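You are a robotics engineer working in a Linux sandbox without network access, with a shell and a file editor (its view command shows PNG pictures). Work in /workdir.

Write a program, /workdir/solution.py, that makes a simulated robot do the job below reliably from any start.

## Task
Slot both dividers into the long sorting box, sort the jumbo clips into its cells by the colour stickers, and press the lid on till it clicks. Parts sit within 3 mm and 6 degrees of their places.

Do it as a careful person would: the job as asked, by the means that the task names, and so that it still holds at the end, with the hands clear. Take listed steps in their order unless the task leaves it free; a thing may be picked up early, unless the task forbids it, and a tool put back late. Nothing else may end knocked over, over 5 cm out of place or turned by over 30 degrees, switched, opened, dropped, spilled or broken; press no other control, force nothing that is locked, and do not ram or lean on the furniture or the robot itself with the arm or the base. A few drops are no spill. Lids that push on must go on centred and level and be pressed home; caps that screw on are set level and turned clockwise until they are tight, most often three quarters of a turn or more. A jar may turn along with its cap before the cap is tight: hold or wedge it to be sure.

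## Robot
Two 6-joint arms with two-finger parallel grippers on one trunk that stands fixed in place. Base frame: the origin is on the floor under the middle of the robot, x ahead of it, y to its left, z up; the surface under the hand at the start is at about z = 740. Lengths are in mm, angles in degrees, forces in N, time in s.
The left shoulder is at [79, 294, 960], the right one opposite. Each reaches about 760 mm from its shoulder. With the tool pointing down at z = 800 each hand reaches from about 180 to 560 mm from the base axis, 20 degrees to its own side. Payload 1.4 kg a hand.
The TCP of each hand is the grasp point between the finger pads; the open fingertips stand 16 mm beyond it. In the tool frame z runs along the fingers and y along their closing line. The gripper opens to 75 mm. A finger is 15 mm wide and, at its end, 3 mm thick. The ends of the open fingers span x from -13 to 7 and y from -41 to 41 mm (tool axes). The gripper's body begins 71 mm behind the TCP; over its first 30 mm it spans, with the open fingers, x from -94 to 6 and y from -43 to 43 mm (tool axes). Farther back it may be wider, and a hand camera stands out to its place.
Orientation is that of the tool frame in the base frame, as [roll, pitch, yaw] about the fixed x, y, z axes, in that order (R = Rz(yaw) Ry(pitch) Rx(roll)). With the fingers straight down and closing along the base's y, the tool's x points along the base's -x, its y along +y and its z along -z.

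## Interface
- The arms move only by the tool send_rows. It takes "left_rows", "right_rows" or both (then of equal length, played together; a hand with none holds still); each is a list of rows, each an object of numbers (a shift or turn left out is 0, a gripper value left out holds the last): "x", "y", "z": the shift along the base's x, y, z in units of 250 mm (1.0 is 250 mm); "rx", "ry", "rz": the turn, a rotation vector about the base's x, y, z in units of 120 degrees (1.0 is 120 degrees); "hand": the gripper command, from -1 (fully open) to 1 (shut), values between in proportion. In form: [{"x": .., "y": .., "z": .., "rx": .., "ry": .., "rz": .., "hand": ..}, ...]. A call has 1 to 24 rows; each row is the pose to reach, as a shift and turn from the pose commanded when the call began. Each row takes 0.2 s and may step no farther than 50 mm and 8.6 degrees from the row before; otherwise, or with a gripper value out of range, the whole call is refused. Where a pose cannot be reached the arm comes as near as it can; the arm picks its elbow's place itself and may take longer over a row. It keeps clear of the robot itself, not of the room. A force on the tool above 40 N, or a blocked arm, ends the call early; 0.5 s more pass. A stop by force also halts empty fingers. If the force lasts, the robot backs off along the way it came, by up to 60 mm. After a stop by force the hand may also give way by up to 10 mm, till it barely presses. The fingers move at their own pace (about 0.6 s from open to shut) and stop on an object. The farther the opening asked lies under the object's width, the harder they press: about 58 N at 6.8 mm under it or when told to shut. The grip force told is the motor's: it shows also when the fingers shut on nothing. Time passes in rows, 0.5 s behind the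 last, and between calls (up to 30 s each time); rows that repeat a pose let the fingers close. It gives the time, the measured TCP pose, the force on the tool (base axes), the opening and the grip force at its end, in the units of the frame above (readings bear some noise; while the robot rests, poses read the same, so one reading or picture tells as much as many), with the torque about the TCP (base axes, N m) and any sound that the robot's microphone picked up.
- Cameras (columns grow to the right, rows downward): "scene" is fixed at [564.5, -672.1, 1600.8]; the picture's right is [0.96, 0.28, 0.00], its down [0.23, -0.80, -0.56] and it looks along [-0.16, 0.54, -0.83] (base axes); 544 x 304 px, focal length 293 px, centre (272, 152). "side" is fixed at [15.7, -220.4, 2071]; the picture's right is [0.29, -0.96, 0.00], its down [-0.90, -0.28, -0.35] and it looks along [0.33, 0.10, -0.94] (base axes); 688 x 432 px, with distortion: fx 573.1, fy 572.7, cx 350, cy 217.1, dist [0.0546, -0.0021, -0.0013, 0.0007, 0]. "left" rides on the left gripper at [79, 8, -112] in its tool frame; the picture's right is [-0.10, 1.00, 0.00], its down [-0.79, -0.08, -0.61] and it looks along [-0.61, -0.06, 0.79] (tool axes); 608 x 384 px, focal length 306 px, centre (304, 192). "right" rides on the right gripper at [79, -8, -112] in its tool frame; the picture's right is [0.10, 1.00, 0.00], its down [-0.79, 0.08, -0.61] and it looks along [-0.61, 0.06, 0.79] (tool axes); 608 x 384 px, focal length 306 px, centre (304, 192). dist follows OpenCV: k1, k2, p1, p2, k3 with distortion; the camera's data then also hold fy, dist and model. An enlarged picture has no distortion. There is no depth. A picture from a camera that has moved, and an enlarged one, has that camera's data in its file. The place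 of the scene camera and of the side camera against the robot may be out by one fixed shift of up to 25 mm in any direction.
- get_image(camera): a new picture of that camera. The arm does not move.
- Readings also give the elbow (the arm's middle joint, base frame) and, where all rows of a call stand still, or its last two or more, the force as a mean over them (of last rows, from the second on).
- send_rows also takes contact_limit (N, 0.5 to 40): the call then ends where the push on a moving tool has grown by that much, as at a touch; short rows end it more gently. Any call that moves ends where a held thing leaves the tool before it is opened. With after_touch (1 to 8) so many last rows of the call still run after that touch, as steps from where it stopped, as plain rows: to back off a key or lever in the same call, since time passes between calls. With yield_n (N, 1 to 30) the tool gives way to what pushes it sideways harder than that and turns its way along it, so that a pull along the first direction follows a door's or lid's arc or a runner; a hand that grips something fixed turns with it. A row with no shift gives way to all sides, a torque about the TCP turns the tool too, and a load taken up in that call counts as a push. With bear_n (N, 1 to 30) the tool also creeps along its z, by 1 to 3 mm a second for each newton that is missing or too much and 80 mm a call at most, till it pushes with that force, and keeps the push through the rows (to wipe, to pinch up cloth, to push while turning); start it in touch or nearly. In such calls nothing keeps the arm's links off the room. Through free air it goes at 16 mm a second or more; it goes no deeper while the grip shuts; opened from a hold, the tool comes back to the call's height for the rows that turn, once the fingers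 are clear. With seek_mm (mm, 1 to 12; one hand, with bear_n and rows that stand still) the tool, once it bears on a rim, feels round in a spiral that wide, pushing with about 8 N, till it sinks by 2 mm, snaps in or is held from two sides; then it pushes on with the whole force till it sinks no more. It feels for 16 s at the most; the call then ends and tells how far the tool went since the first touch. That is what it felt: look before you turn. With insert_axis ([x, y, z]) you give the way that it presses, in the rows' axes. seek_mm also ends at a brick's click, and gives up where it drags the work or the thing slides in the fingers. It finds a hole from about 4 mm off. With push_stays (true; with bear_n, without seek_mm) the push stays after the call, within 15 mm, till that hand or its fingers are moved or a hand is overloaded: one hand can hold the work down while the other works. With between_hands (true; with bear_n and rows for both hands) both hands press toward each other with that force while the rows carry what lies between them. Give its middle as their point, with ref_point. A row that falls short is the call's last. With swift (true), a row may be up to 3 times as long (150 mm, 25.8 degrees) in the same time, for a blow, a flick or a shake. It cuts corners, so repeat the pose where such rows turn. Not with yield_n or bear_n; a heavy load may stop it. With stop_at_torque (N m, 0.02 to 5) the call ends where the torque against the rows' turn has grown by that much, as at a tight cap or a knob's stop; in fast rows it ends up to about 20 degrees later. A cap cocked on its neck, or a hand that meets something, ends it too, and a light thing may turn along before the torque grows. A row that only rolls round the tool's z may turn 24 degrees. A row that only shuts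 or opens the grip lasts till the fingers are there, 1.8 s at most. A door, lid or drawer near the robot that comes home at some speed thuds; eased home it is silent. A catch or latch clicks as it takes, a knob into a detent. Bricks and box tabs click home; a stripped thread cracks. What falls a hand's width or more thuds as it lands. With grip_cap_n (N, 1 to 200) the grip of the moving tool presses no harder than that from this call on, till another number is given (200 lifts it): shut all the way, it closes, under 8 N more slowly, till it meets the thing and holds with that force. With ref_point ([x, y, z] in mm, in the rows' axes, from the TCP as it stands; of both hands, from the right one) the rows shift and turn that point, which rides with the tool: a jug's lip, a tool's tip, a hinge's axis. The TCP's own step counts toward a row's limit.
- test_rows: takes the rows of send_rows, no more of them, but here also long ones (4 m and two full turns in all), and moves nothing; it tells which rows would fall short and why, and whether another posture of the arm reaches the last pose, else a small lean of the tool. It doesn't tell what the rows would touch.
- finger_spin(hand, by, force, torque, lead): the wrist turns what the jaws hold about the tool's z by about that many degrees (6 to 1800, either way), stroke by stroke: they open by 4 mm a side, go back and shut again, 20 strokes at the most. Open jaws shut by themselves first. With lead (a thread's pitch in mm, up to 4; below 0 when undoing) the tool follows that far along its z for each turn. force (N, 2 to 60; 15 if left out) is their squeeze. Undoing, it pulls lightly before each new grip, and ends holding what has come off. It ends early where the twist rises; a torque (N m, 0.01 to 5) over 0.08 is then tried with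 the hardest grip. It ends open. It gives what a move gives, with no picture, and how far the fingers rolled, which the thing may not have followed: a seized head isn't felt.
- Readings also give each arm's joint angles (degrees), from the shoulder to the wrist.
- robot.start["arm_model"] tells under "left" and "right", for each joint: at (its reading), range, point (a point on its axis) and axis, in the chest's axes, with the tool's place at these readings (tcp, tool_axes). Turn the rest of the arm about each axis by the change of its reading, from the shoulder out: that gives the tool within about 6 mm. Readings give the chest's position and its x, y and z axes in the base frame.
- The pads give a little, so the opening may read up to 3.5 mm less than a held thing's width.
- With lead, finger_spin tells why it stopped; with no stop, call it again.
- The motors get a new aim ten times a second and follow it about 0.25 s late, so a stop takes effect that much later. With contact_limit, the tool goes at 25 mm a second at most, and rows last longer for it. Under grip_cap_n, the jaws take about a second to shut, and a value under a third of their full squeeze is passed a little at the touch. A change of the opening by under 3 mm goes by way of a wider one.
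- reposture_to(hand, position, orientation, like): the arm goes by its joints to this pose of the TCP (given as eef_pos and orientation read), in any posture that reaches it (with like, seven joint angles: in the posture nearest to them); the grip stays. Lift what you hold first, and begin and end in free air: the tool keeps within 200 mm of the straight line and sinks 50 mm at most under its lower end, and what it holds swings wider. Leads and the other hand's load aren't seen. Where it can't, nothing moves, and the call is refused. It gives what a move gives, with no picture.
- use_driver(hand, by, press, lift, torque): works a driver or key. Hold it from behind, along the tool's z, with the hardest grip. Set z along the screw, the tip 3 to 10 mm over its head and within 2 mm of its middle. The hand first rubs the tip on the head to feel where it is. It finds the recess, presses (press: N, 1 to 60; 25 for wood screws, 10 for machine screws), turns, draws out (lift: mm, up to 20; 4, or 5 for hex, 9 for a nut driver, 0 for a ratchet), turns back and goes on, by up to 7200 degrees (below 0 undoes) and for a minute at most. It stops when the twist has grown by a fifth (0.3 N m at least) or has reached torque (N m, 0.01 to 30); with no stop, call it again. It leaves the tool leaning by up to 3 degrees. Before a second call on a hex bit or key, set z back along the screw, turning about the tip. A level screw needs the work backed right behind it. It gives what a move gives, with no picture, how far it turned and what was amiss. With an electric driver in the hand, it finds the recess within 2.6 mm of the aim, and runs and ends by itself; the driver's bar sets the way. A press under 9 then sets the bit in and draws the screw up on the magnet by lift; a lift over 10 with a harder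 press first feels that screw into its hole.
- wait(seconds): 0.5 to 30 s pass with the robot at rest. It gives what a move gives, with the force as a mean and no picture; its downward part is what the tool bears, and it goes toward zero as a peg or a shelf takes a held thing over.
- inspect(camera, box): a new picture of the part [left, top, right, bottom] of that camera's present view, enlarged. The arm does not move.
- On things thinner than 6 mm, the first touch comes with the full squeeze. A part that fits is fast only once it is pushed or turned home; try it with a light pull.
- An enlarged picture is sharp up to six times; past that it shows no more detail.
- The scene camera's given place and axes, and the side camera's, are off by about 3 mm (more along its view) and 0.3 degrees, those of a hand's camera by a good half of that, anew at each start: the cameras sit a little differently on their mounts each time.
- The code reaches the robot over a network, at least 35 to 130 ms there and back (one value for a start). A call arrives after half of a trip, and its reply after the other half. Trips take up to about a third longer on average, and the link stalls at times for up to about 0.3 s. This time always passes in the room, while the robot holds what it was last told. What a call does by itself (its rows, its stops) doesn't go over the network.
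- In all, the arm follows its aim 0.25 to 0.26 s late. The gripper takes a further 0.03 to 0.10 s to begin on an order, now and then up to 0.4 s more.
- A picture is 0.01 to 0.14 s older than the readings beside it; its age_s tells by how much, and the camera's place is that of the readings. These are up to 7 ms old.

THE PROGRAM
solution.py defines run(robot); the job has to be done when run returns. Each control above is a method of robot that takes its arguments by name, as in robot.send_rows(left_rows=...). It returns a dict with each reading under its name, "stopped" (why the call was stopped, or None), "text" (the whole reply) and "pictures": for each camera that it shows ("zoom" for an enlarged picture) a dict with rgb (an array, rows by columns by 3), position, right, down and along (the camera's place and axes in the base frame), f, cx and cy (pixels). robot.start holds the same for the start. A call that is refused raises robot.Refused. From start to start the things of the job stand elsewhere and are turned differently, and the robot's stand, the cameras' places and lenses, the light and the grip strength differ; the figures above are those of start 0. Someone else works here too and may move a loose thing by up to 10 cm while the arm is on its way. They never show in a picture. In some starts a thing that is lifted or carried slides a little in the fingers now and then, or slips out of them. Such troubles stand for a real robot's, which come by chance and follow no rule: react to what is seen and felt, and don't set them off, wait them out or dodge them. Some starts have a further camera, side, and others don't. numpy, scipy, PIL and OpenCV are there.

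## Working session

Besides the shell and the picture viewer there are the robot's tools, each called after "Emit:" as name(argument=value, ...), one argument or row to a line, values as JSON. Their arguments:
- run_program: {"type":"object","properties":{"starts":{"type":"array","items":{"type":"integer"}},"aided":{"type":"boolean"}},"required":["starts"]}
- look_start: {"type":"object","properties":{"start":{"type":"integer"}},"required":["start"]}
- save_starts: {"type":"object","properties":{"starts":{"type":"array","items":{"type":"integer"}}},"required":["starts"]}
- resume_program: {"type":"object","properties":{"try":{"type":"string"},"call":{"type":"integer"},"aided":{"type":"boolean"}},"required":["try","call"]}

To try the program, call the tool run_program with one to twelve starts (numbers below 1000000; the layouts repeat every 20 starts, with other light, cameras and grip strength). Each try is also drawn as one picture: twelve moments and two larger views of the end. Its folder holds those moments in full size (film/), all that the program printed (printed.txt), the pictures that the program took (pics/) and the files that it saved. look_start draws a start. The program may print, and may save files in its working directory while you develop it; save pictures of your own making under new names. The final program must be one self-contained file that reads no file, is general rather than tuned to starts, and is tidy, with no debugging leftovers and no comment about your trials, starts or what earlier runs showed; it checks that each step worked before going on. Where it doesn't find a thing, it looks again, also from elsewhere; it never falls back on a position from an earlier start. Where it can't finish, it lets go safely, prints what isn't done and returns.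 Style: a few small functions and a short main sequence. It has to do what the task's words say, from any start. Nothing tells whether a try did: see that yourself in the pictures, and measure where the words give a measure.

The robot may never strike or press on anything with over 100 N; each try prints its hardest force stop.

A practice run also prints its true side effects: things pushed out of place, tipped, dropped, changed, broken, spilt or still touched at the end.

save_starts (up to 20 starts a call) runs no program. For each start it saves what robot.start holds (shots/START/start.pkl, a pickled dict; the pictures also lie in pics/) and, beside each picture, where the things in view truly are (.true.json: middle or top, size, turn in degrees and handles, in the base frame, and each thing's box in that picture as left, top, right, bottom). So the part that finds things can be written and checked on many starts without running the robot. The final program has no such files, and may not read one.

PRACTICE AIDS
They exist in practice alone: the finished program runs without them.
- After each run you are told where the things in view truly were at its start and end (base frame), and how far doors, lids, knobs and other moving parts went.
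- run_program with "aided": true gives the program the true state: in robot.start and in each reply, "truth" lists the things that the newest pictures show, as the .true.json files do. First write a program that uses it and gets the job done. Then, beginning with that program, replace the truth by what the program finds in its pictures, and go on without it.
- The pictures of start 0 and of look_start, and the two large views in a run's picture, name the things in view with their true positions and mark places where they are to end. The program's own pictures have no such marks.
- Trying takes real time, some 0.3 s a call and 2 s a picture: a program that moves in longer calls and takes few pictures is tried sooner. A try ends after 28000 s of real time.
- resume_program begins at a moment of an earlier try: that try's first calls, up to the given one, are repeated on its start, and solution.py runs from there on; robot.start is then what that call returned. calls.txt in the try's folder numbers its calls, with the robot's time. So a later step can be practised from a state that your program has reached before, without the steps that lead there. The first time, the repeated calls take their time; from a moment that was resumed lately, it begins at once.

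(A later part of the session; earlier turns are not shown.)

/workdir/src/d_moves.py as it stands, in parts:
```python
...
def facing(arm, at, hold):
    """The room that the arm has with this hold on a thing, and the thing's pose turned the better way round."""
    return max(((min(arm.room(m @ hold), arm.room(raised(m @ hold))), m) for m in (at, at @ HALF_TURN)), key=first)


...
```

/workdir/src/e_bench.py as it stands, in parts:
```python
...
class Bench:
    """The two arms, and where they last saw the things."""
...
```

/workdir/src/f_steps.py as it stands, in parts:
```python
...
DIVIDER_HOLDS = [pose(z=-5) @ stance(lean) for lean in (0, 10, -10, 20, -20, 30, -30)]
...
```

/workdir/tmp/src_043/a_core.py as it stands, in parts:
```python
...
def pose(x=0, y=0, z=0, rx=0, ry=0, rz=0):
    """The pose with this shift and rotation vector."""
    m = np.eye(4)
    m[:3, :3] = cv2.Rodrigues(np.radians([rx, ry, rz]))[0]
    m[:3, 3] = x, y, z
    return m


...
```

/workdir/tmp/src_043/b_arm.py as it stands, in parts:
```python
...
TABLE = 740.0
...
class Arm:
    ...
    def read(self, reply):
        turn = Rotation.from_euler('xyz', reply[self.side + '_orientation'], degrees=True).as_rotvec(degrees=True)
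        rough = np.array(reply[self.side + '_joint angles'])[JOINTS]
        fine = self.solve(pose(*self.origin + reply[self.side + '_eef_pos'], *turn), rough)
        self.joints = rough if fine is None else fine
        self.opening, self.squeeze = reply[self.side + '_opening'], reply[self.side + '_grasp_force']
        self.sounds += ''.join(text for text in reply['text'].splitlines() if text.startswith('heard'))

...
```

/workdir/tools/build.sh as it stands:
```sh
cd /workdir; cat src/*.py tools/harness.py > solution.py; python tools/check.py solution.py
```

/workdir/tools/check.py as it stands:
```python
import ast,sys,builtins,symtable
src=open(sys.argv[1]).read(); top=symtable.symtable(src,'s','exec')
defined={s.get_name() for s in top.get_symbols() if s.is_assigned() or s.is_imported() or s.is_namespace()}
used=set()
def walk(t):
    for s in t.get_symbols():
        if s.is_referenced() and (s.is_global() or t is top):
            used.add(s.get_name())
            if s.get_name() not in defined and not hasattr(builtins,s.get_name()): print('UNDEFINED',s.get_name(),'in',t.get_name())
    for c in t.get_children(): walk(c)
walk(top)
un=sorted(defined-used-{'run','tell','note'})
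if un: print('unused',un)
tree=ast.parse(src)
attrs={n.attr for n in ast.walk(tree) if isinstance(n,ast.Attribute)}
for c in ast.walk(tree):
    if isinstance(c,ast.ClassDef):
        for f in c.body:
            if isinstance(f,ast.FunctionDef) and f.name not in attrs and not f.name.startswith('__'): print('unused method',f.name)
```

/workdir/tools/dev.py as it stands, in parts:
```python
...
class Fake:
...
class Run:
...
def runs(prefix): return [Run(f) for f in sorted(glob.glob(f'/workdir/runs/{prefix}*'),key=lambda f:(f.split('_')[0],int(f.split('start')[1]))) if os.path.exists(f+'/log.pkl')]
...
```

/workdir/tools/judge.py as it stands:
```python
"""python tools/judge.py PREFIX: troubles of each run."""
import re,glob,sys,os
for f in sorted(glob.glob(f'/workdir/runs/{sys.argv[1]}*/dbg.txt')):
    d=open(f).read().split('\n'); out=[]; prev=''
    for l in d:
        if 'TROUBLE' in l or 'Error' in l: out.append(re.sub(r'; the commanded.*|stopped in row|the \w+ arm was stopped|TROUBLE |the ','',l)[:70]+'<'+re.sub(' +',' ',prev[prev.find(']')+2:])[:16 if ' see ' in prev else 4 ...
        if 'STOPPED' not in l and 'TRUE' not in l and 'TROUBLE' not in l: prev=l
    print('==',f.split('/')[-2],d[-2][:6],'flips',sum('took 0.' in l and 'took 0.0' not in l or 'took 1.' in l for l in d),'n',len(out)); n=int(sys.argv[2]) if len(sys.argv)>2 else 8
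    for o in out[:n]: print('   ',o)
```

Emit:
resume_program(
  try="043_start283",
  call=39,
  aided=true,
)

```text
start 283: the program ran to its end; ended at 865 s after 625 calls; force stops 0; side effects: none; picture: runs/047_start283/film.png
truly, at the start (base frame, mm): long sorting box middle [284.0, -70.0, 750.0], turned 33.0 degrees; box divider middle [254.0, -196.0, 755.0], turned -89.0 degrees; box divider middle [255.0, -246.0, 755.0], turned -89.0 degrees; jumbo clip middle [202.0, 201.0, 751.0], turned -94.0 degrees; jumbo clip middle [204.0, 117.0, 751.0], turned 76.0 degrees; jumbo clip middle [248.0, 199.0, 751.0], turned -86.0 degrees; jumbo clip middle [249.0, 115.0, 751.0], turned 107.0 degrees; jumbo clip middle [291.0, 197.0, 751.0], turned -78.0 degrees; jumbo clip middle [291.0, 114.0, 751.0], turned 77.0 degrees; jumbo clip middle [336.0, 196.0, 751.0], turned 92.0 degrees; jumbo clip middle [339.0, 115.0, 751.0], turned -99.0 degrees; jumbo clip middle [384.0, 197.0, 751.0], turned -99.0 degrees; jumbo clip middle [382.0, 112.0, 751.0], turned -99.0 degrees; long box lid middle [373.0, -367.0, 744.0], turned -108.0 degrees; ribbed sorting mat middle [293.0, 156.0, 745.0], turned -90.0 degrees; slotted block middle [254.0, -220.0, 747.0], turned -89.0 degrees
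truly, at the end (base frame, mm): long sorting box middle [280.0, -76.0, 750.0], turned 35.0 degrees; box divider middle [304.0, -58.0, 751.0], turned 35.0 degrees; box divider middle [255.0, -93.0, 751.0], turned 35.0 degrees; jumbo clip middle [336.0, -49.0, 744.0], turned -144.0 degrees; jumbo clip middle [238.0, -118.0, 744.0], turned 36.0 degrees; jumbo clip middle [276.0, -68.0, 744.0], turned -145.0 degrees; jumbo clip middle [285.0, -85.0, 743.0], turned 33.0 degrees; jumbo clip middle [322.0, -32.0, 744.0], turned 36.0 degrees; jumbo clip middle [335.0, -53.0, 743.0], turned 33.0 degrees; jumbo clip middle [284.0, -83.0, 744.0], turned 37.0 degrees; jumbo clip middle [273.0, -69.0, 743.0], turned -144.0 degrees; jumbo clip middle [238.0, -122.0, 743.0], turned 35.0 degrees; jumbo clip middle [326.0, -32.0, 743.0], turned -148.0 degrees; long box lid middle [280.0, -76.0, 758.0], turned -145.0 degrees; slotted block middle [254.0, -220.0, 747.0], turned -89.0 degrees; ribbed sorting mat middle [332.0, 155.0, 745.0], turned -91.0 degrees
The dividers are in, the clips are sorted and the lid has clicked on.
```

```bash
cd /workdir; sh tools/build.sh
```

```text
unused ['_sys']
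```

Emit:
run_program(
  starts=[300,301,304,305,306,307,309,310,312,313,315,317],
  aided=true,
)

```text
start 300: the program ran to its end; ended at 883 s after 617 calls; force stops 0; side effects: none; picture: runs/048_start300/film.png
truly, at the start (base frame, mm): long sorting box middle [424.0, -113.0, 750.0], turned 176.0 degrees; box divider middle [467.0, -250.0, 755.0], turned -67.0 degrees; box divider middle [487.0, -296.0, 755.0], turned -67.0 degrees; jumbo clip middle [422.0, 181.0, 751.0], turned -111.0 degrees; jumbo clip middle [400.0, 100.0, 751.0], turned 59.0 degrees; jumbo clip middle [467.0, 166.0, 751.0], turned -103.0 degrees; jumbo clip middle [443.0, 85.0, 751.0], turned 90.0 degrees; jumbo clip middle [506.0, 151.0, 751.0], turned -95.0 degrees; jumbo clip middle [483.0, 72.0, 751.0], turned 60.0 degrees; jumbo clip middle [549.0, 137.0, 751.0], turned 75.0 degrees; jumbo clip middle [529.0, 59.0, 751.0], turned -116.0 degrees; jumbo clip middle [595.0, 124.0, 751.0], turned -116.0 degrees; jumbo clip middle [569.0, 43.0, 751.0], turned -116.0 degrees; long box lid middle [480.0, -456.0, 744.0], turned -126.0 degrees; slotted block middle [477.0, -273.0, 747.0], turned -67.0 degrees; ribbed sorting mat middle [496.0, 112.0, 745.0], turned -107.0 degrees
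truly, at the end (base frame, mm): long sorting box middle [435.0, -173.0, 750.0], turned 179.0 degrees; box divider middle [405.0, -173.0, 751.0], turned 0.0 degrees; box divider middle [464.0, -174.0, 751.0], turned -1.0 degrees; jumbo clip middle [376.0, -161.0, 744.0], turned 178.0 degrees; jumbo clip middle [494.0, -158.0, 743.0], turned 2.0 degrees; jumbo clip middle [435.0, -186.0, 744.0], turned 179.0 degrees; jumbo clip middle [434.0, -160.0, 743.0], turned -2.0 degrees; jumbo clip middle [377.0, -184.0, 744.0], turned -180.0 degrees; jumbo clip middle [378.0, -160.0, 743.0], turned 3.0 degrees; jumbo clip middle [435.0, -160.0, 744.0], turned -1.0 degrees; jumbo clip middle [434.0, -186.0, 743.0], turned 178.0 degrees; jumbo clip middle [491.0, -156.0, 744.0], turned -1.0 degrees; jumbo clip middle [376.0, -187.0, 743.0], turned -168.0 degrees; long box lid middle [435.0, -173.0, 758.0], turned 179.0 degrees; slotted block middle [476.0, -271.0, 747.0], turned -67.0 degrees
The dividers are in, the clips are sorted and the lid has clicked on.

start 301: the program ran to its end; ended at 624 s after 488 calls; force stops 0; side effects: none; picture: runs/048_start301/film.png
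truly, at the start (base frame, mm): long sorting box middle [510.0, -255.0, 750.0], turned 34.0 degrees; box divider middle [379.0, -335.0, 755.0], turned -94.0 degrees; box divider middle [375.0, -385.0, 755.0], turned -94.0 degrees; jumbo clip middle [392.0, 37.0, 751.0], turned -87.0 degrees; jumbo clip middle [405.0, -46.0, 751.0], turned 84.0 degrees; jumbo clip middle [439.0, 42.0, 751.0], turned -78.0 degrees; jumbo clip middle [451.0, -42.0, 751.0], turned 114.0 degrees; jumbo clip middle [481.0, 45.0, 751.0], turned -71.0 degrees; jumbo clip middle [492.0, -37.0, 751.0], turned 84.0 degrees; jumbo clip middle [526.0, 50.0, 751.0], turned 99.0 degrees; jumbo clip middle [540.0, -30.0, 751.0], turned -92.0 degrees; jumbo clip middle [573.0, 57.0, 751.0], turned -91.0 degrees; jumbo clip middle [583.0, -27.0, 751.0], turned -91.0 degrees; long box lid middle [469.0, -531.0, 744.0], turned -121.0 degrees; slotted block middle [377.0, -360.0, 747.0], turned -94.0 degrees; ribbed sorting mat middle [488.0, 5.0, 745.0], turned -83.0 degrees
truly, at the end (base frame, mm): long sorting box middle [507.0, -249.0, 750.0], turned 34.0 degrees; box divider middle [532.0, -232.0, 751.0], turned -146.0 degrees; box divider middle [482.0, -265.0, 751.0], turned -146.0 degrees; jumbo clip middle [561.0, -229.0, 743.0], turned -144.0 degrees; jumbo clip middle [467.0, -292.0, 743.0], turned 37.0 degrees; jumbo clip middle [502.0, -237.0, 743.0], turned -143.0 degrees; jumbo clip middle [512.0, -259.0, 743.0], turned 27.0 degrees; jumbo clip middle [550.0, -204.0, 743.0], turned -148.0 degrees; jumbo clip middle [566.0, -224.0, 744.0], turned 41.0 degrees; jumbo clip middle [512.0, -255.0, 744.0], turned 39.0 degrees; jumbo clip middle [500.0, -240.0, 744.0], turned -140.0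 degrees; jumbo clip middle [465.0, -294.0, 744.0], turned -147.0 degrees; jumbo clip middle [551.0, -206.0, 744.0], turned -151.0 degrees; long box lid middle [507.0, -249.0, 758.0], turned -146.0 degrees; slotted block middle [377.0, -360.0, 747.0], turned -94.0 degrees
The dividers are in, the clips are sorted and the lid has clicked on.

start 304: the program ran to its end; ended at 655 s after 499 calls; force stops 0; side effects: none; picture: runs/048_start304/film.png
truly, at the start (base frame, mm): long sorting box middle [443.0, -108.0, 750.0], turned 155.0 degrees; box divider middle [448.0, -212.0, 755.0], turned -93.0 degrees; box divider middle [445.0, -262.0, 755.0], turned -93.0 degrees; jumbo clip middle [370.0, 169.0, 751.0], turned -92.0 degrees; jumbo clip middle [375.0, 85.0, 751.0], turned 78.0 degrees; jumbo clip middle [416.0, 169.0, 751.0], turned -84.0 degrees; jumbo clip middle [420.0, 85.0, 751.0], turned 109.0 degrees; jumbo clip middle [459.0, 168.0, 751.0], turned -76.0 degrees; jumbo clip middle [462.0, 86.0, 751.0], turned 79.0 degrees; jumbo clip middle [504.0, 169.0, 751.0], turned 94.0 degrees; jumbo clip middle [510.0, 89.0, 751.0], turned -97.0 degrees; jumbo clip middle [552.0, 172.0, 751.0], turned -97.0 degrees; jumbo clip middle [553.0, 87.0, 751.0], turned -97.0 degrees; long box lid middle [605.0, -381.0, 744.0], turned 0.0 degrees; ribbed sorting mat middle [462.0, 128.0, 745.0], turned -88.0 degrees; slotted block middle [447.0, -237.0, 747.0], turned -93.0 degrees
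truly, at the end (base frame, mm): long sorting box middle [444.0, -102.0, 750.0], turned 153.0 degrees; box divider middle [417.0, -89.0, 751.0], turned 153.0 degrees; box divider middle [470.0, -116.0, 751.0], turned -27.0 degrees; jumbo clip middle [395.0, -66.0, 744.0], turned -29.0 degrees; jumbo clip middle [501.0, -119.0, 743.0], turned -23.0 degrees; jumbo clip middle [438.0, -114.0, 743.0], turned -27.0 degrees; jumbo clip middle [447.0, -96.0, 743.0], turned -27.0 degrees; jumbo clip middle [388.0, -84.0, 743.0], turned -26.0 degrees; jumbo clip middle [397.0, -64.0, 743.0], turned 163.0 degrees; jumbo clip middle [448.0, -87.0, 744.0], turned 154.0 degrees; jumbo clip middle [436.0, -112.0, 744.0], turned -26.0 degrees; jumbo clip middle [505.0, -119.0, 744.0], turned 153.0 degrees; jumbo clip middle [384.0, -91.0, 744.0], turned 153.0 degrees; long box lid middle [444.0, -102.0, 758.0], turned -27.0 degrees; slotted block middle [447.0, -237.0, 747.0], turned -93.0 degrees
The dividers are in, the clips are sorted and the lid has clicked on.

start 305: the program ran to its end; ended at 623 s after 480 calls; force stops 0; side effects: none; picture: runs/048_start305/film.png
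truly, at the start (base frame, mm): long sorting box middle [424.0, -188.0, 750.0], turned 3.0 degrees; box divider middle [384.0, -321.0, 755.0], turned -65.0 degrees; box divider middle [404.0, -366.0, 755.0], turned -65.0 degrees; jumbo clip middle [351.0, 77.0, 751.0], turned -85.0 degrees; jumbo clip middle [366.0, -6.0, 751.0], turned 85.0 degrees; jumbo clip middle [397.0, 82.0, 751.0], turned -77.0 degrees; jumbo clip middle [411.0, -1.0, 751.0], turned 116.0 degrees; jumbo clip middle [439.0, 87.0, 751.0], turned -69.0 degrees; jumbo clip middle [453.0, 5.0, 751.0], turned 86.0 degrees; jumbo clip middle [484.0, 93.0, 751.0], turned 101.0 degrees; jumbo clip middle [500.0, 13.0, 751.0], turned -90.0 degrees; jumbo clip middle [531.0, 101.0, 751.0], turned -90.0 degrees; jumbo clip middle [543.0, 17.0, 751.0], turned -90.0 degrees; long box lid middle [519.0, -404.0, 744.0], turned -98.0 degrees; slotted block middle [394.0, -343.0, 747.0], turned -65.0 degrees; ribbed sorting mat middle [447.0, 47.0, 745.0], turned -81.0 degrees
truly, at the end (base frame, mm): long sorting box middle [424.0, -191.0, 750.0], turned 3.0 degrees; box divider middle [454.0, -189.0, 751.0], turned 3.0 degrees; box divider middle [395.0, -193.0, 751.0], turned 3.0 degrees; jumbo clip middle [482.0, -195.0, 743.0], turned -177.0 degrees; jumbo clip middle [366.0, -204.0, 743.0], turned 7.0 degrees; jumbo clip middle [425.0, -181.0, 743.0], turned -166.0 degrees; jumbo clip middle [424.0, -204.0, 743.0], turned 0.0 degrees; jumbo clip middle [481.0, -176.0, 743.0], turned -178.0 degrees; jumbo clip middle [485.0, -206.0, 743.0], turned 3.0 degrees; jumbo clip middle [427.0, -203.0, 744.0], turned -1.0 degrees; jumbo clip middle [427.0, -184.0, 744.0], turned -177.0 degrees; jumbo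 clip middle [365.0, -207.0, 744.0], turned 169.0 degrees; jumbo clip middle [484.0, -176.0, 744.0], turned -177.0 degrees; long box lid middle [424.0, -191.0, 758.0], turned 3.0 degrees; slotted block middle [392.0, -341.0, 747.0], turned -65.0 degrees
The dividers are in, the clips are sorted and the lid has clicked on.

start 306: the program ran to its end; ended at 775 s after 576 calls; force stops 0; side effects: none; picture: runs/048_start306/film.png
truly, at the start (base frame, mm): long sorting box middle [516.0, -179.0, 750.0], turned -137.0 degrees; box divider middle [437.0, -327.0, 755.0], turned -113.0 degrees; box divider middle [418.0, -373.0, 755.0], turned -113.0 degrees; jumbo clip middle [416.0, 101.0, 751.0], turned -99.0 degrees; jumbo clip middle [411.0, 17.0, 751.0], turned 71.0 degrees; jumbo clip middle [463.0, 95.0, 751.0], turned -90.0 degrees; jumbo clip middle [456.0, 11.0, 751.0], turned 102.0 degrees; jumbo clip middle [505.0, 89.0, 751.0], turned -83.0 degrees; jumbo clip middle [498.0, 7.0, 751.0], turned 72.0 degrees; jumbo clip middle [550.0, 85.0, 751.0], turned 87.0 degrees; jumbo clip middle [546.0, 4.0, 751.0], turned -104.0 degrees; jumbo clip middle [597.0, 82.0, 751.0], turned -103.0 degrees; jumbo clip middle [589.0, -3.0, 751.0], turned -104.0 degrees; long box lid middle [577.0, -385.0, 744.0], turned -83.0 degrees; ribbed sorting mat middle [503.0, 49.0, 745.0], turned -95.0 degrees; slotted block middle [428.0, -350.0, 747.0], turned -113.0 degrees
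truly, at the end (base frame, mm): long sorting box middle [516.0, -173.0, 750.0], turned -136.0 degrees; box divider middle [495.0, -193.0, 751.0], turned -136.0 degrees; box divider middle [538.0, -152.0, 751.0], turned -136.0 degrees; jumbo clip middle [464.0, -205.0, 744.0], turned -137.0 degrees; jumbo clip middle [549.0, -122.0, 743.0], turned 44.0 degrees; jumbo clip middle [524.0, -181.0, 743.0], turned -123.0 degrees; jumbo clip middle [511.0, -165.0, 743.0], turned 39.0 degrees; jumbo clip middle [480.0, -221.0, 743.0], turned -131.0 degrees; jumbo clip middle [465.0, -206.0, 743.0], turned 43.0 degrees; jumbo clip middle [507.0, -164.0, 744.0], turned 43.0 degrees; jumbo clip middle [524.0, -183.0, 744.0], turned -136.0 degrees; jumbo clip middle [553.0, -124.0, 744.0], turned 48.0 degrees; jumbo clip middle [481.0, -224.0, 744.0], turned -137.0 degrees; long box lid middle [516.0, -173.0, 758.0], turned 44.0 degrees; slotted block middle [427.0, -351.0, 747.0], turned -113.0 degrees
The dividers are in, the clips are sorted and the lid has clicked on.

start 307: the program ran to its end; ended at 593 s after 456 calls; force stops 0; side effects: none; picture: runs/048_start307/film.png
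truly, at the start (base frame, mm): long sorting box middle [367.0, -241.0, 750.0], turned 25.0 degrees; box divider middle [284.0, -387.0, 755.0], turned -66.0 degrees; box divider middle [304.0, -433.0, 755.0], turned -66.0 degrees; jumbo clip middle [298.0, 34.0, 751.0], turned -95.0 degrees; jumbo clip middle [299.0, -51.0, 751.0], turned 76.0 degrees; jumbo clip middle [344.0, 31.0, 751.0], turned -86.0 degrees; jumbo clip middle [344.0, -53.0, 751.0], turned 106.0 degrees; jumbo clip middle [387.0, 28.0, 751.0], turned -79.0 degrees; jumbo clip middle [386.0, -54.0, 751.0], turned 76.0 degrees; jumbo clip middle [432.0, 27.0, 751.0], turned 91.0 degrees; jumbo clip middle [434.0, -54.0, 751.0], turned -100.0 degrees; jumbo clip middle [480.0, 27.0, 751.0], turned -99.0 degrees; jumbo clip middle [477.0, -57.0, 751.0], turned -99.0 degrees; long box lid middle [380.0, -427.0, 744.0], turned 90.0 degrees; ribbed sorting mat middle [388.0, -12.0, 745.0], turned -91.0 degrees; slotted block middle [294.0, -410.0, 747.0], turned -66.0 degrees
truly, at the end (base frame, mm): long sorting box middle [368.0, -244.0, 750.0], turned 25.0 degrees; box divider middle [395.0, -231.0, 751.0], turned 25.0 degrees; box divider middle [341.0, -256.0, 751.0], turned 25.0 degrees; jumbo clip middle [430.0, -229.0, 743.0], turned -155.0 degrees; jumbo clip middle [320.0, -279.0, 743.0], turned 25.0 degrees; jumbo clip middle [365.0, -232.0, 743.0], turned -155.0 degrees; jumbo clip middle [375.0, -254.0, 743.0], turned 7.0 degrees; jumbo clip middle [419.0, -210.0, 743.0], turned -164.0 degrees; jumbo clip middle [429.0, -230.0, 744.0], turned 29.0 degrees; jumbo clip middle [374.0, -255.0, 744.0], turned 25.0 degrees; jumbo clip middle [363.0, -233.0, 744.0], turned -158.0 degrees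; jumbo clip middle [322.0, -282.0, 744.0], turned -159.0 degrees; jumbo clip middle [419.0, -213.0, 744.0], turned -154.0 degrees; long box lid middle [368.0, -244.0, 758.0], turned -155.0 degrees; slotted block middle [294.0, -410.0, 747.0], turned -66.0 degrees
The dividers are in, the clips are sorted and the lid has clicked on.

start 309: the program ran to its end; ended at 624 s after 490 calls; force stops 0; side effects: none; picture: runs/048_start309/film.png
truly, at the start (base frame, mm): long sorting box middle [403.0, -57.0, 750.0], turned 85.0 degrees; box divider middle [299.0, -201.0, 755.0], turned -85.0 degrees; box divider middle [304.0, -251.0, 755.0], turned -85.0 degrees; jumbo clip middle [260.0, 250.0, 751.0], turned -98.0 degrees; jumbo clip middle [255.0, 165.0, 751.0], turned 72.0 degrees; jumbo clip middle [306.0, 245.0, 751.0], turned -90.0 degrees; jumbo clip middle [300.0, 160.0, 751.0], turned 103.0 degrees; jumbo clip middle [348.0, 239.0, 751.0], turned -83.0 degrees; jumbo clip middle [342.0, 156.0, 751.0], turned 73.0 degrees; jumbo clip middle [393.0, 235.0, 751.0], turned 87.0 degrees; jumbo clip middle [390.0, 154.0, 751.0], turned -103.0 degrees; jumbo clip middle [441.0, 232.0, 751.0], turned -103.0 degrees; jumbo clip middle [433.0, 148.0, 751.0], turned -103.0 degrees; long box lid middle [405.0, -313.0, 744.0], turned -74.0 degrees; ribbed sorting mat middle [347.0, 198.0, 745.0], turned -95.0 degrees; slotted block middle [301.0, -225.0, 747.0], turned -85.0 degrees
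truly, at the end (base frame, mm): long sorting box middle [401.0, -53.0, 750.0], turned 85.0 degrees; box divider middle [403.0, -24.0, 751.0], turned -96.0 degrees; box divider middle [398.0, -83.0, 751.0], turned 85.0 degrees; jumbo clip middle [413.0, 2.0, 744.0], turned 86.0 degrees; jumbo clip middle [407.0, -114.0, 743.0], turned 85.0 degrees; jumbo clip middle [385.0, -48.0, 744.0], turned -102.0 degrees; jumbo clip middle [413.0, -56.0, 743.0], turned 84.0 degrees; jumbo clip middle [399.0, 11.0, 744.0], turned -98.0 degrees; jumbo clip middle [415.0, 3.0, 743.0], turned 90.0 degrees; jumbo clip middle [419.0, -54.0, 744.0], turned 85.0 degrees; jumbo clip middle [389.0, -52.0, 743.0], turned -81.0 degrees; jumbo clip middle [407.0, -117.0, 744.0], turned 82.0 degrees; jumbo clip middle [397.0, 6.0, 743.0], turned -88.0 degrees; long box lid middle [401.0, -53.0, 758.0], turned 85.0 degrees; slotted block middle [301.0, -225.0, 747.0], turned -85.0 degrees; ribbed sorting mat middle [348.0, 198.0, 745.0], turned -95.0 degrees
The dividers are in, the clips are sorted and the lid has clicked on.

start 310: the program ran to its end; ended at 669 s after 481 calls; force stops 0; side effects: none; picture: runs/048_start310/film.png
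truly, at the start (base frame, mm): long sorting box middle [374.0, -93.0, 750.0], turned -17.0 degrees; box divider middle [400.0, -194.0, 755.0], turned -78.0 degrees; box divider middle [410.0, -243.0, 755.0], turned -78.0 degrees; jumbo clip middle [325.0, 143.0, 751.0], turned -95.0 degrees; jumbo clip middle [325.0, 59.0, 751.0], turned 75.0 degrees; jumbo clip middle [371.0, 141.0, 751.0], turned -87.0 degrees; jumbo clip middle [370.0, 56.0, 751.0], turned 106.0 degrees; jumbo clip middle [414.0, 138.0, 751.0], turned -80.0 degrees; jumbo clip middle [412.0, 55.0, 751.0], turned 76.0 degrees; jumbo clip middle [459.0, 136.0, 751.0], turned 90.0 degrees; jumbo clip middle [460.0, 55.0, 751.0], turned -100.0 degrees; jumbo clip middle [507.0, 135.0, 751.0], turned -100.0 degrees; jumbo clip middle [503.0, 51.0, 751.0], turned -100.0 degrees; long box lid middle [586.0, -441.0, 744.0], turned -7.0 degrees; slotted block middle [405.0, -218.0, 747.0], turned -78.0 degrees; ribbed sorting mat middle [414.0, 97.0, 745.0], turned -91.0 degrees
truly, at the end (base frame, mm): long sorting box middle [373.0, -98.0, 750.0], turned -18.0 degrees; box divider middle [402.0, -107.0, 751.0], turned -18.0 degrees; box divider middle [345.0, -88.0, 751.0], turned 162.0 degrees; jumbo clip middle [424.0, -132.0, 743.0], turned 161.0 degrees; jumbo clip middle [314.0, -91.0, 743.0], turned -3.0 degrees; jumbo clip middle [375.0, -87.0, 744.0], turned 162.0 degrees; jumbo clip middle [368.0, -109.0, 743.0], turned -5.0 degrees; jumbo clip middle [433.0, -105.0, 744.0], turned -19.0 degrees; jumbo clip middle [429.0, -125.0, 744.0], turned -19.0 degrees; jumbo clip middle [367.0, -102.0, 744.0], turned 162.0 degrees; jumbo clip middle [374.0, -86.0, 743.0], turned 163.0 degrees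; jumbo clip middle [308.0, -94.0, 744.0], turned -20.0 degrees; jumbo clip middle [434.0, -109.0, 743.0], turned -19.0 degrees; long box lid middle [373.0, -98.0, 758.0], turned -18.0 degrees; slotted block middle [405.0, -218.0, 747.0], turned -78.0 degrees
The dividers are in, the clips are sorted and the lid has clicked on.

start 312: the program ran to its end; ended at 618 s after 485 calls; force stops 0; side effects: none; picture: runs/048_start312/film.png
truly, at the start (base frame, mm): long sorting box middle [414.0, -110.0, 750.0], turned -27.0 degrees; box divider middle [317.0, -224.0, 755.0], turned -60.0 degrees; box divider middle [342.0, -268.0, 755.0], turned -60.0 degrees; jumbo clip middle [321.0, 186.0, 751.0], turned -106.0 degrees; jumbo clip middle [305.0, 103.0, 751.0], turned 65.0 degrees; jumbo clip middle [366.0, 175.0, 751.0], turned -97.0 degrees; jumbo clip middle [350.0, 93.0, 751.0], turned 95.0 degrees; jumbo clip middle [407.0, 164.0, 751.0], turned -90.0 degrees; jumbo clip middle [390.0, 83.0, 751.0], turned 65.0 degrees; jumbo clip middle [451.0, 154.0, 751.0], turned 80.0 degrees; jumbo clip middle [438.0, 74.0, 751.0], turned -111.0 degrees; jumbo clip middle [498.0, 145.0, 751.0], turned -110.0 degrees; jumbo clip middle [479.0, 63.0, 751.0], turned -110.0 degrees; long box lid middle [406.0, -394.0, 744.0], turned 10.0 degrees; ribbed sorting mat middle [400.0, 124.0, 745.0], turned -102.0 degrees; slotted block middle [330.0, -246.0, 747.0], turned -60.0 degrees
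truly, at the end (base frame, mm): long sorting box middle [409.0, -116.0, 750.0], turned -28.0 degrees; box divider middle [436.0, -129.0, 751.0], turned -28.0 degrees; box divider middle [383.0, -102.0, 751.0], turned -28.0 degrees; jumbo clip middle [459.0, -157.0, 744.0], turned 148.0 degrees; jumbo clip middle [354.0, -97.0, 743.0], turned -27.0 degrees; jumbo clip middle [416.0, -101.0, 744.0], turned -21.0 degrees; jumbo clip middle [401.0, -130.0, 743.0], turned -28.0 degrees; jumbo clip middle [464.0, -130.0, 744.0], turned -28.0 degrees; jumbo clip middle [458.0, -153.0, 743.0], turned -26.0 degrees; jumbo clip middle [405.0, -123.0, 744.0], turned 155.0 degrees; jumbo clip middle [413.0, -109.0, 743.0], turned 149.0 degrees; jumbo clip middle [347.0, -104.0, 744.0], turned 152.0 degrees; jumbo clip middle [467.0, -132.0, 743.0], turned 152.0 degrees; long box lid middle [409.0, -116.0, 758.0], turned -28.0 degrees; slotted block middle [329.0, -245.0, 747.0], turned -60.0 degrees; ribbed sorting mat middle [401.0, 124.0, 745.0], turned -102.0 degrees
The dividers are in, the clips are sorted and the lid has clicked on.

start 313: the program ran to its end; ended at 728 s after 522 calls; force stops 0; side effects: none; picture: runs/048_start313/film.png
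truly, at the start (base frame, mm): long sorting box middle [425.0, -176.0, 750.0], turned 160.0 degrees; box divider middle [468.0, -360.0, 755.0], turned -127.0 degrees; box divider middle [438.0, -400.0, 755.0], turned -127.0 degrees; jumbo clip middle [311.0, 58.0, 751.0], turned -85.0 degrees; jumbo clip middle [326.0, -25.0, 751.0], turned 85.0 degrees; jumbo clip middle [358.0, 64.0, 751.0], turned -77.0 degrees; jumbo clip middle [371.0, -20.0, 751.0], turned 116.0 degrees; jumbo clip middle [400.0, 68.0, 751.0], turned -70.0 degrees; jumbo clip middle [413.0, -14.0, 751.0], turned 86.0 degrees; jumbo clip middle [445.0, 74.0, 751.0], turned 100.0 degrees; jumbo clip middle [460.0, -6.0, 751.0], turned -90.0 degrees; jumbo clip middle [492.0, 82.0, 751.0], turned -90.0 degrees; jumbo clip middle [503.0, -2.0, 751.0], turned -90.0 degrees; long box lid middle [420.0, -545.0, 744.0], turned 16.0 degrees; ribbed sorting mat middle [408.0, 28.0, 745.0], turned -81.0 degrees; slotted block middle [453.0, -380.0, 747.0], turned -127.0 degrees
truly, at the end (base frame, mm): long sorting box middle [428.0, -172.0, 750.0], turned 160.0 degrees; box divider middle [400.0, -162.0, 751.0], turned 159.0 degrees; box divider middle [456.0, -183.0, 751.0], turned 159.0 degrees; jumbo clip middle [377.0, -140.0, 743.0], turned 156.0 degrees; jumbo clip middle [491.0, -182.0, 743.0], turned -20.0 degrees; jumbo clip middle [423.0, -188.0, 743.0], turned 165.0 degrees; jumbo clip middle [434.0, -162.0, 743.0], turned -3.0 degrees; jumbo clip middle [368.0, -164.0, 743.0], turned 160.0 degrees; jumbo clip middle [379.0, -142.0, 744.0], turned -19.0 degrees; jumbo clip middle [434.0, -162.0, 744.0], turned -21.0 degrees; jumbo clip middle [425.0, -191.0, 744.0], turned 159.0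 degrees; jumbo clip middle [488.0, -182.0, 744.0], turned 156.0 degrees; jumbo clip middle [369.0, -163.0, 744.0], turned 160.0 degrees; long box lid middle [428.0, -172.0, 758.0], turned -20.0 degrees; slotted block middle [452.0, -381.0, 747.0], turned -127.0 degrees
The dividers are in, the clips are sorted and the lid has clicked on.

start 315: the program ran to its end; ended at 697 s after 516 calls; force stops 0; side effects: none; picture: runs/048_start315/film.png
truly, at the start (base frame, mm): long sorting box middle [518.0, -157.0, 750.0], turned 2.0 degrees; box divider middle [419.0, -344.0, 755.0], turned -84.0 degrees; box divider middle [424.0, -394.0, 755.0], turned -84.0 degrees; jumbo clip middle [407.0, 73.0, 751.0], turned -90.0 degrees; jumbo clip middle [414.0, -11.0, 751.0], turned 80.0 degrees; jumbo clip middle [453.0, 74.0, 751.0], turned -82.0 degrees; jumbo clip middle [460.0, -10.0, 751.0], turned 111.0 degrees; jumbo clip middle [496.0, 75.0, 751.0], turned -74.0 degrees; jumbo clip middle [502.0, -8.0, 751.0], turned 81.0 degrees; jumbo clip middle [541.0, 77.0, 751.0], turned 96.0 degrees; jumbo clip middle [550.0, -3.0, 751.0], turned -95.0 degrees; jumbo clip middle [588.0, 81.0, 751.0], turned -95.0 degrees; jumbo clip middle [593.0, -3.0, 751.0], turned -95.0 degrees; long box lid middle [543.0, -464.0, 744.0], turned -68.0 degrees; slotted block middle [421.0, -369.0, 747.0], turned -84.0 degrees; ribbed sorting mat middle [500.0, 34.0, 745.0], turned -86.0 degrees
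truly, at the end (base frame, mm): long sorting box middle [524.0, -156.0, 750.0], turned 1.0 degrees; box divider middle [554.0, -155.0, 751.0], turned 1.0 degrees; box divider middle [494.0, -157.0, 751.0], turned 1.0 degrees; jumbo clip middle [586.0, -167.0, 743.0], turned -178.0 degrees; jumbo clip middle [466.0, -169.0, 743.0], turned 2.0 degrees; jumbo clip middle [524.0, -144.0, 743.0], turned -179.0 degrees; jumbo clip middle [525.0, -170.0, 743.0], turned 11.0 degrees; jumbo clip middle [584.0, -143.0, 743.0], turned 176.0 degrees; jumbo clip middle [585.0, -168.0, 744.0], turned 1.0 degrees; jumbo clip middle [522.0, -169.0, 744.0], turned 1.0 degrees; jumbo clip middle [527.0, -144.0, 744.0], turned -171.0 degrees; jumbo clip middle [467.0, -169.0, 744.0], turned 165.0 degrees; jumbo clip middle [584.0, -149.0, 744.0], turned -179.0 degrees; long box lid middle [524.0, -156.0, 758.0], turned 1.0 degrees; slotted block middle [421.0, -367.0, 747.0], turned -84.0 degrees
The dividers are in, the clips are sorted and the lid has clicked on.

start 317: the program ran to its end; ended at 616 s after 480 calls; force stops 0; side effects: none; picture: runs/048_start317/film.png
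truly, at the start (base frame, mm): long sorting box middle [339.0, -100.0, 750.0], turned -33.0 degrees; box divider middle [230.0, -244.0, 755.0], turned -124.0 degrees; box divider middle [202.0, -286.0, 755.0], turned -124.0 degrees; jumbo clip middle [245.0, 139.0, 751.0], turned -96.0 degrees; jumbo clip middle [244.0, 55.0, 751.0], turned 74.0 degrees; jumbo clip middle [291.0, 136.0, 751.0], turned -88.0 degrees; jumbo clip middle [289.0, 52.0, 751.0], turned 105.0 degrees; jumbo clip middle [334.0, 132.0, 751.0], turned -80.0 degrees; jumbo clip middle [331.0, 49.0, 751.0], turned 75.0 degrees; jumbo clip middle [379.0, 130.0, 751.0], turned 90.0 degrees; jumbo clip middle [379.0, 49.0, 751.0], turned -101.0 degrees; jumbo clip middle [427.0, 129.0, 751.0], turned -101.0 degrees; jumbo clip middle [422.0, 44.0, 751.0], turned -101.0 degrees; long box lid middle [363.0, -403.0, 744.0], turned -88.0 degrees; ribbed sorting mat middle [334.0, 91.0, 745.0], turned -92.0 degrees; sorting chart middle [577.0, -43.0, 873.0], turned -90.0 degrees
truly, at the end (base frame, mm): long sorting box middle [337.0, -104.0, 750.0], turned -33.0 degrees; box divider middle [312.0, -88.0, 751.0], turned 147.0 degrees; box divider middle [362.0, -120.0, 751.0], turned 146.0 degrees; jumbo clip middle [381.0, -148.0, 744.0], turned 145.0 degrees; jumbo clip middle [279.0, -82.0, 743.0], turned 147.0 degrees; jumbo clip middle [345.0, -93.0, 744.0], turned 147.0 degrees; jumbo clip middle [328.0, -116.0, 743.0], turned -35.0 degrees; jumbo clip middle [393.0, -126.0, 744.0], turned 147.0 degrees; jumbo clip middle [384.0, -146.0, 743.0], turned -32.0 degrees; jumbo clip middle [334.0, -113.0, 744.0], turned -28.0 degrees; jumbo clip middle [344.0, -95.0, 743.0], turned 147.0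 degrees; jumbo clip middle [276.0, -80.0, 744.0], turned -45.0 degrees; jumbo clip middle [394.0, -126.0, 743.0], turned 147.0 degrees; long box lid middle [337.0, -104.0, 758.0], turned -33.0 degrees; slotted block middle [240.0, -231.0, 747.0], turned -124.0 degrees; ribbed sorting mat middle [335.0, 92.0, 745.0], turned -92.0 degrees
The dividers are in, the clips are sorted and the lid has clicked on.
```

```bash
cd /workdir; python tools/judge.py 048 | cut -c1-200; cat > tools/moves.py <<'E'
exec(open('/workdir/tools/dev.py').read())
for rr in runs(sys.argv[1]):
    last={}; firstp={}
    for c,l in enumerate(rr.log):
        T=l[2].get('truth')
        if not T: continue
        T=T['things'] if isinstance(T,dict) else T
        for t in T:
            if t['name'] in ('long sorting box','ribbed sorting mat','slotted block'):
                p=np.array(t['centre']); firstp.setdefault(t['name'],p)
                if t['name']=='long sorting box' and t['name'] in last and norm(p-last[t['name']][1])>8: print(rr.name,t['name'],last[t['name']],c,p,t['yaw'],t['tilt'])
                last[t['name']]=(c,p)
    print(rr.name,{k[-5:]:round(float(norm(last[k][1]-firstp[k]))) for k in last})
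E
python tools/moves.py 048
```

```text
== 048_start300 [613]  flips 0 n 1
    [36] calibrate box is not where it was<see box 0.23 [-1
== 048_start301 [484]  flips 1 n 1
    [101] insert_divider right arm cannot reach [ 534. -238.  795.]<see box 0.81 [-0
== 048_start304 [495]  flips 3 n 1
    [467] set_lid lid does not go over rim<LID 0.87 [-0.11 -1.08 -1.5 -0.11 -1.38 -2.49
== 048_start305 [476]  flips 2 n 0
== 048_start306 [572]  flips 0 n 0
== 048_start307 [452]  flips 1 n 1
    [410] put_on lid is not where it was<see lid 0.13 [ 0
== 048_start309 [486]  flips 3 n 0
== 048_start310 [477]  flips 3 n 0
== 048_start312 [481]  flips 1 n 0
== 048_start313 [518]  flips 3 n 3
    [454] set_lid lid does not go over rim<LID 0.87 [-0.86 -0.63 -8.45 -0.99 -0.48 -1.4
    [470] set_lid lid does not go over rim<LID 0.86 [-1.24 -1.42 -1.92 -1.25 -0.23 -0.9
    [482] set_lid lid does not go over rim<LID 0.81 [-1.57 -0.44 -4.95 -1.6 -0.25 -1.46
== 048_start315 [512]  flips 0 n 0
== 048_start317 [476]  flips 3 n 1
    [431] put_on lid is not where it was<see lid 0.20 [ 2
048_start300 long sorting box (33, array([ 424., -113.,  750.])) 34 [ 434. -164.  750.] 177.0 0
048_start300 long sorting box (34, array([ 434., -164.,  750.])) 35 [ 435. -173.  750.] 177.0 0
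048_start300 {'g box': 61, 'block': 2, 'g mat': 34}
048_start301 {'g box': 7, 'block': 0, 'g mat': 1}
048_start304 {'g box': 6, 'g mat': 1, 'block': 0}
048_start305 {'g box': 3, 'block': 3, 'g mat': 1}
048_start306 {'g box': 6, 'g mat': 33, 'block': 1}
048_start307 {'g box': 3, 'g mat': 1, 'block': 0}
048_start309 {'g box': 4, 'g mat': 1, 'block': 0}
048_start310 {'g box': 5, 'block': 0, 'g mat': 3}
048_start312 {'g box': 8, 'g mat': 1, 'block': 1}
048_start313 {'g box': 5, 'g mat': 1, 'block': 1}
048_start315 {'g box': 6, 'block': 2, 'g mat': 2}
048_start317 {'g box': 4, 'g mat': 1, 'block': 42}
```

```bash
cd /workdir && cat > tmp/q.py <<'E'
exec(open('/workdir/tools/dev.py').read())
for name,cs in (('048_start300',range(28,38)),('043_start283',range(30,38))):
    r=Run(name); prev=None
    for c in cs:
        l=r.log[c]; rep=l[2]
        if l[0]=='send_rows':
            rows=l[1]['right_rows']
            print(name,c,'t',rep['t'],'end',rep['right_eef_pos'],'F',rep['right_wrist_force'],'dz rows',np.array([x['z']*250 for x in rows]).round())
for name,c0 in (('048_start307',410),('048_start317',431),('044_start286',547)):
    r=Run(name)
    for c in range(c0-4,c0+3):
        l=r.log[c]; T=l[2].get('truth'); T=T['things'] if isinstance(T,dict) else T
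        print(name,c,l[0],l[2].get('right_eef_pos'),[(t['centre'],t['yaw']) for t in T or [] if t['name']=='long box lid'])
E
python tmp/q.py | cut -c1-220
```

```text
048_start300 31 t 39.9 end [422.0, -133.1, 849.7] F [0.9, 0.4, 0.7] dz rows [ -13.  -32.  -50.  -68.  -87. -105. -123.]
048_start300 34 t 43.3 end [400.1, -91.2, 820.7] F [-0.2, 0.8, 2.0] dz rows [ -1.  -4.  -6.  -9. -11. -14. -16. -18. -21. -23. -26. -28.]
048_start300 37 t 44.7 end [400.5, -91.5, 820.7] F [0.5, 0.8, 0.3] dz rows [5. 5.]
043_start283 31 t 36.7 end [292.2, -93.5, 850.6] F [-1.4, -1.6, 0.5] dz rows [ -11.  -29.  -47.  -65.  -83. -101. -119.]
043_start283 35 t 40.1 end [253.5, -63.4, 821.5] F [0.1, -1.0, 1.6] dz rows [ -3.  -5.  -8. -10. -13. -15. -17. -20. -22. -24. -27. -29.]
048_start307 406 inspect None [([380.0, -427.0, 744.0], 90.0)]
048_start307 407 send_rows [380.1, -390.9, 804.7] [([380.0, -427.0, 744.0], 90.0)]
048_start307 408 inspect None [([380.0, -427.0, 744.0], 90.0)]
048_start307 409 send_rows [382.0, -389.3, 770.5] [([413.0, -511.0, 744.0], 89.0)]
048_start307 410 inspect None [([413.0, -511.0, 744.0], 89.0)]
048_start307 411 send_rows [382.0, -389.3, 770.5] [([413.0, -511.0, 744.0], 89.0)]
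048_start307 412 send_rows [383.6, -389.8, 805.9] [([413.0, -511.0, 744.0], 89.0)]
048_start317 427 inspect None [([363.0, -403.0, 744.0], -88.0)]
048_start317 428 send_rows [358.9, -368.9, 804.4] [([363.0, -403.0, 744.0], -88.0)]
048_start317 429 inspect None [([363.0, -403.0, 744.0], -88.0)]
048_start317 430 send_rows [360.6, -366.2, 770.0] [([335.0, -358.0, 744.0], -87.0)]
048_start317 431 inspect None [([335.0, -358.0, 744.0], -87.0)]
048_start317 432 send_rows [360.6, -366.2, 770.0] [([335.0, -358.0, 744.0], -87.0)]
048_start317 433 send_rows [362.0, -366.3, 807.0] [([335.0, -358.0, 744.0], -87.0)]
044_start286 543 inspect None [([577.0, -385.0, 744.0], -83.0)]
044_start286 544 send_rows [572.9, -352.2, 806.7] [([577.0, -385.0, 744.0], -83.0)]
044_start286 545 inspect None [([577.0, -385.0, 744.0], -83.0)]
044_start286 546 send_rows [573.6, -346.1, 772.4] [([534.0, -457.0, 744.0], -83.0)]
044_start286 547 inspect None [([534.0, -457.0, 744.0], -83.0)]
044_start286 548 send_rows [573.6, -346.0, 772.5] [([534.0, -457.0, 744.0], -83.0)]
044_start286 549 send_rows [572.3, -346.2, 802.0] [([534.0, -457.0, 744.0], -83.0)]
```

```bash
cd /workdir && cat > tmp/q.py <<'E'
exec(open('/workdir/tools/dev.py').read())
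b=Bench(Fake(17)); a=b.arms[0]
for d in (0,10,20,25,30,35,40,50):
    at=pose(202+d*.56,-286+d*.83,TABLE+24,rz=-124)
    print(d,[round(float(facing(a,at,h)[0]),1) for h in DIVIDER_HOLDS],[round(float(facing(a,at@pose(z=-10),h)[0]),1) for h in DIVIDER_HOLDS])
E
python tmp/q.py; awk -F'[][]' '($2>=95 && $2<=125)' runs/048_start301/dbg.txt | cut -c1-150
```

```text
0 [-9.0, -12.2, -5.8, -15.3, -2.7, -19.6, 0.3] [-9.0, -12.2, -5.8, -16.2, -2.7, -19.6, 0.3]
10 [-6.2, -9.4, -3.0, -12.5, 0.1, -20.0, 3.1] [-6.2, -9.4, -3.0, -16.2, 0.1, -20.0, 3.1]
20 [-3.4, -6.6, -0.2, -11.0, 2.9, -20.0, 5.9] [-3.4, -6.6, -0.2, -15.7, 2.9, -20.0, 5.9]
25 [-2.0, -5.2, 1.2, -10.6, 4.3, -20.0, 7.3] [-2.0, -5.2, 1.2, -14.9, 4.3, -20.0, 7.3]
30 [-0.6, -3.8, 2.6, -10.0, 5.7, -19.5, 8.7] [-0.6, -3.8, 2.6, -13.9, 5.7, -19.5, 8.7]
35 [0.8, -2.4, 4.0, -9.2, 7.1, -18.1, 10.1] [0.8, -2.4, 4.0, -12.7, 7.1, -18.1, 10.1]
40 [2.2, -1.0, 5.4, -8.4, 8.5, -16.7, 11.5] [2.2, -1.0, 5.4, -11.5, 8.5, -16.7, 11.5]
50 [5.0, 1.8, 8.2, -6.4, 11.3, -13.9, 14.3] [5.0, 1.8, 8.2, -8.9, 11.3, -13.9, 14.3]
[96] took 46.50 18.20
[99] see box 0.81 [-0.66  3.41 -0.08  0.39  0.14  0.14] 741.22
[100] see divider 1.00 [-0.85  0.1  -2.38  0.25 -6.59  0.15] 796.71
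[101] see box 0.81 [-0.1  -0.05 -0.11  0.33  0.15 -0.02] 741.19
[101] TROUBLE insert_divider the right arm cannot reach [ 534. -238.  795.]
[104] see box 0.79 [ 2.04 -1.01  1.45  0.14 -0.17  0.14] 742.75
[105] see divider 0.99 [ 0.19  0.1  -1.72  0.21 -2.17  0.14] 794.69
[106] see box 0.81 [ 0.3  -0.49  1.55  0.11 -0.25 -0.04] 742.85
[108] see box 0.88 [-1.12  0.72  0.47  0.28 -0.03 -0.02] 741.77
[108] miss [-1.46  0.68 19.9  -1.41  0.68 19.96]
[110] see box 0.84 [-0.36  0.07  0.33  0.31  0.07  0.01] 741.63
[110] miss [-1.72  0.9  24.85 -1.76  0.9  24.64]
[112] see box 0.83 [ 0.43 -0.02  0.26  0.25 -0.02 -0.01] 741.56
[112] miss [-1.6   0.26 25.18 -1.47  0.26 25.08]
[114] see box 0.84 [ 0.4  -0.37  0.9   0.23 -0.1   0.04] 742.20
[114] miss [-1.49  1.11 24.57 -1.55  1.11 24.32]
[116] see box 0.91 [-0.98  0.75  0.47  0.26  0.06 -0.03] 741.77
[116] miss [ 0.7  -0.07 20.73  0.74 -0.06 20.89]
[118] see box 0.90 [ 0.48 -0.25  0.54  0.32  0.04 -0.03] 741.84
[118] miss [ 0.68 -0.14 21.1   0.75 -0.14 21.12]
[120] see box 0.88 [-0.38 -0.13  0.41  0.23 -0.    0.04] 741.71
[120] miss [-0.12  0.03 22.86 -0.25  0.03 22.78]
[122] see box 0.96 [ 0.27  0.09  0.39  0.21 -0.02 -0.06] 741.69
[123] see divider 0.95 [ 0.07  0.01 -0.1   0.03  0.05  0.01] 769.13
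[123] FEET [0.41 0.04 9.4  0.48 0.04 9.45]
```

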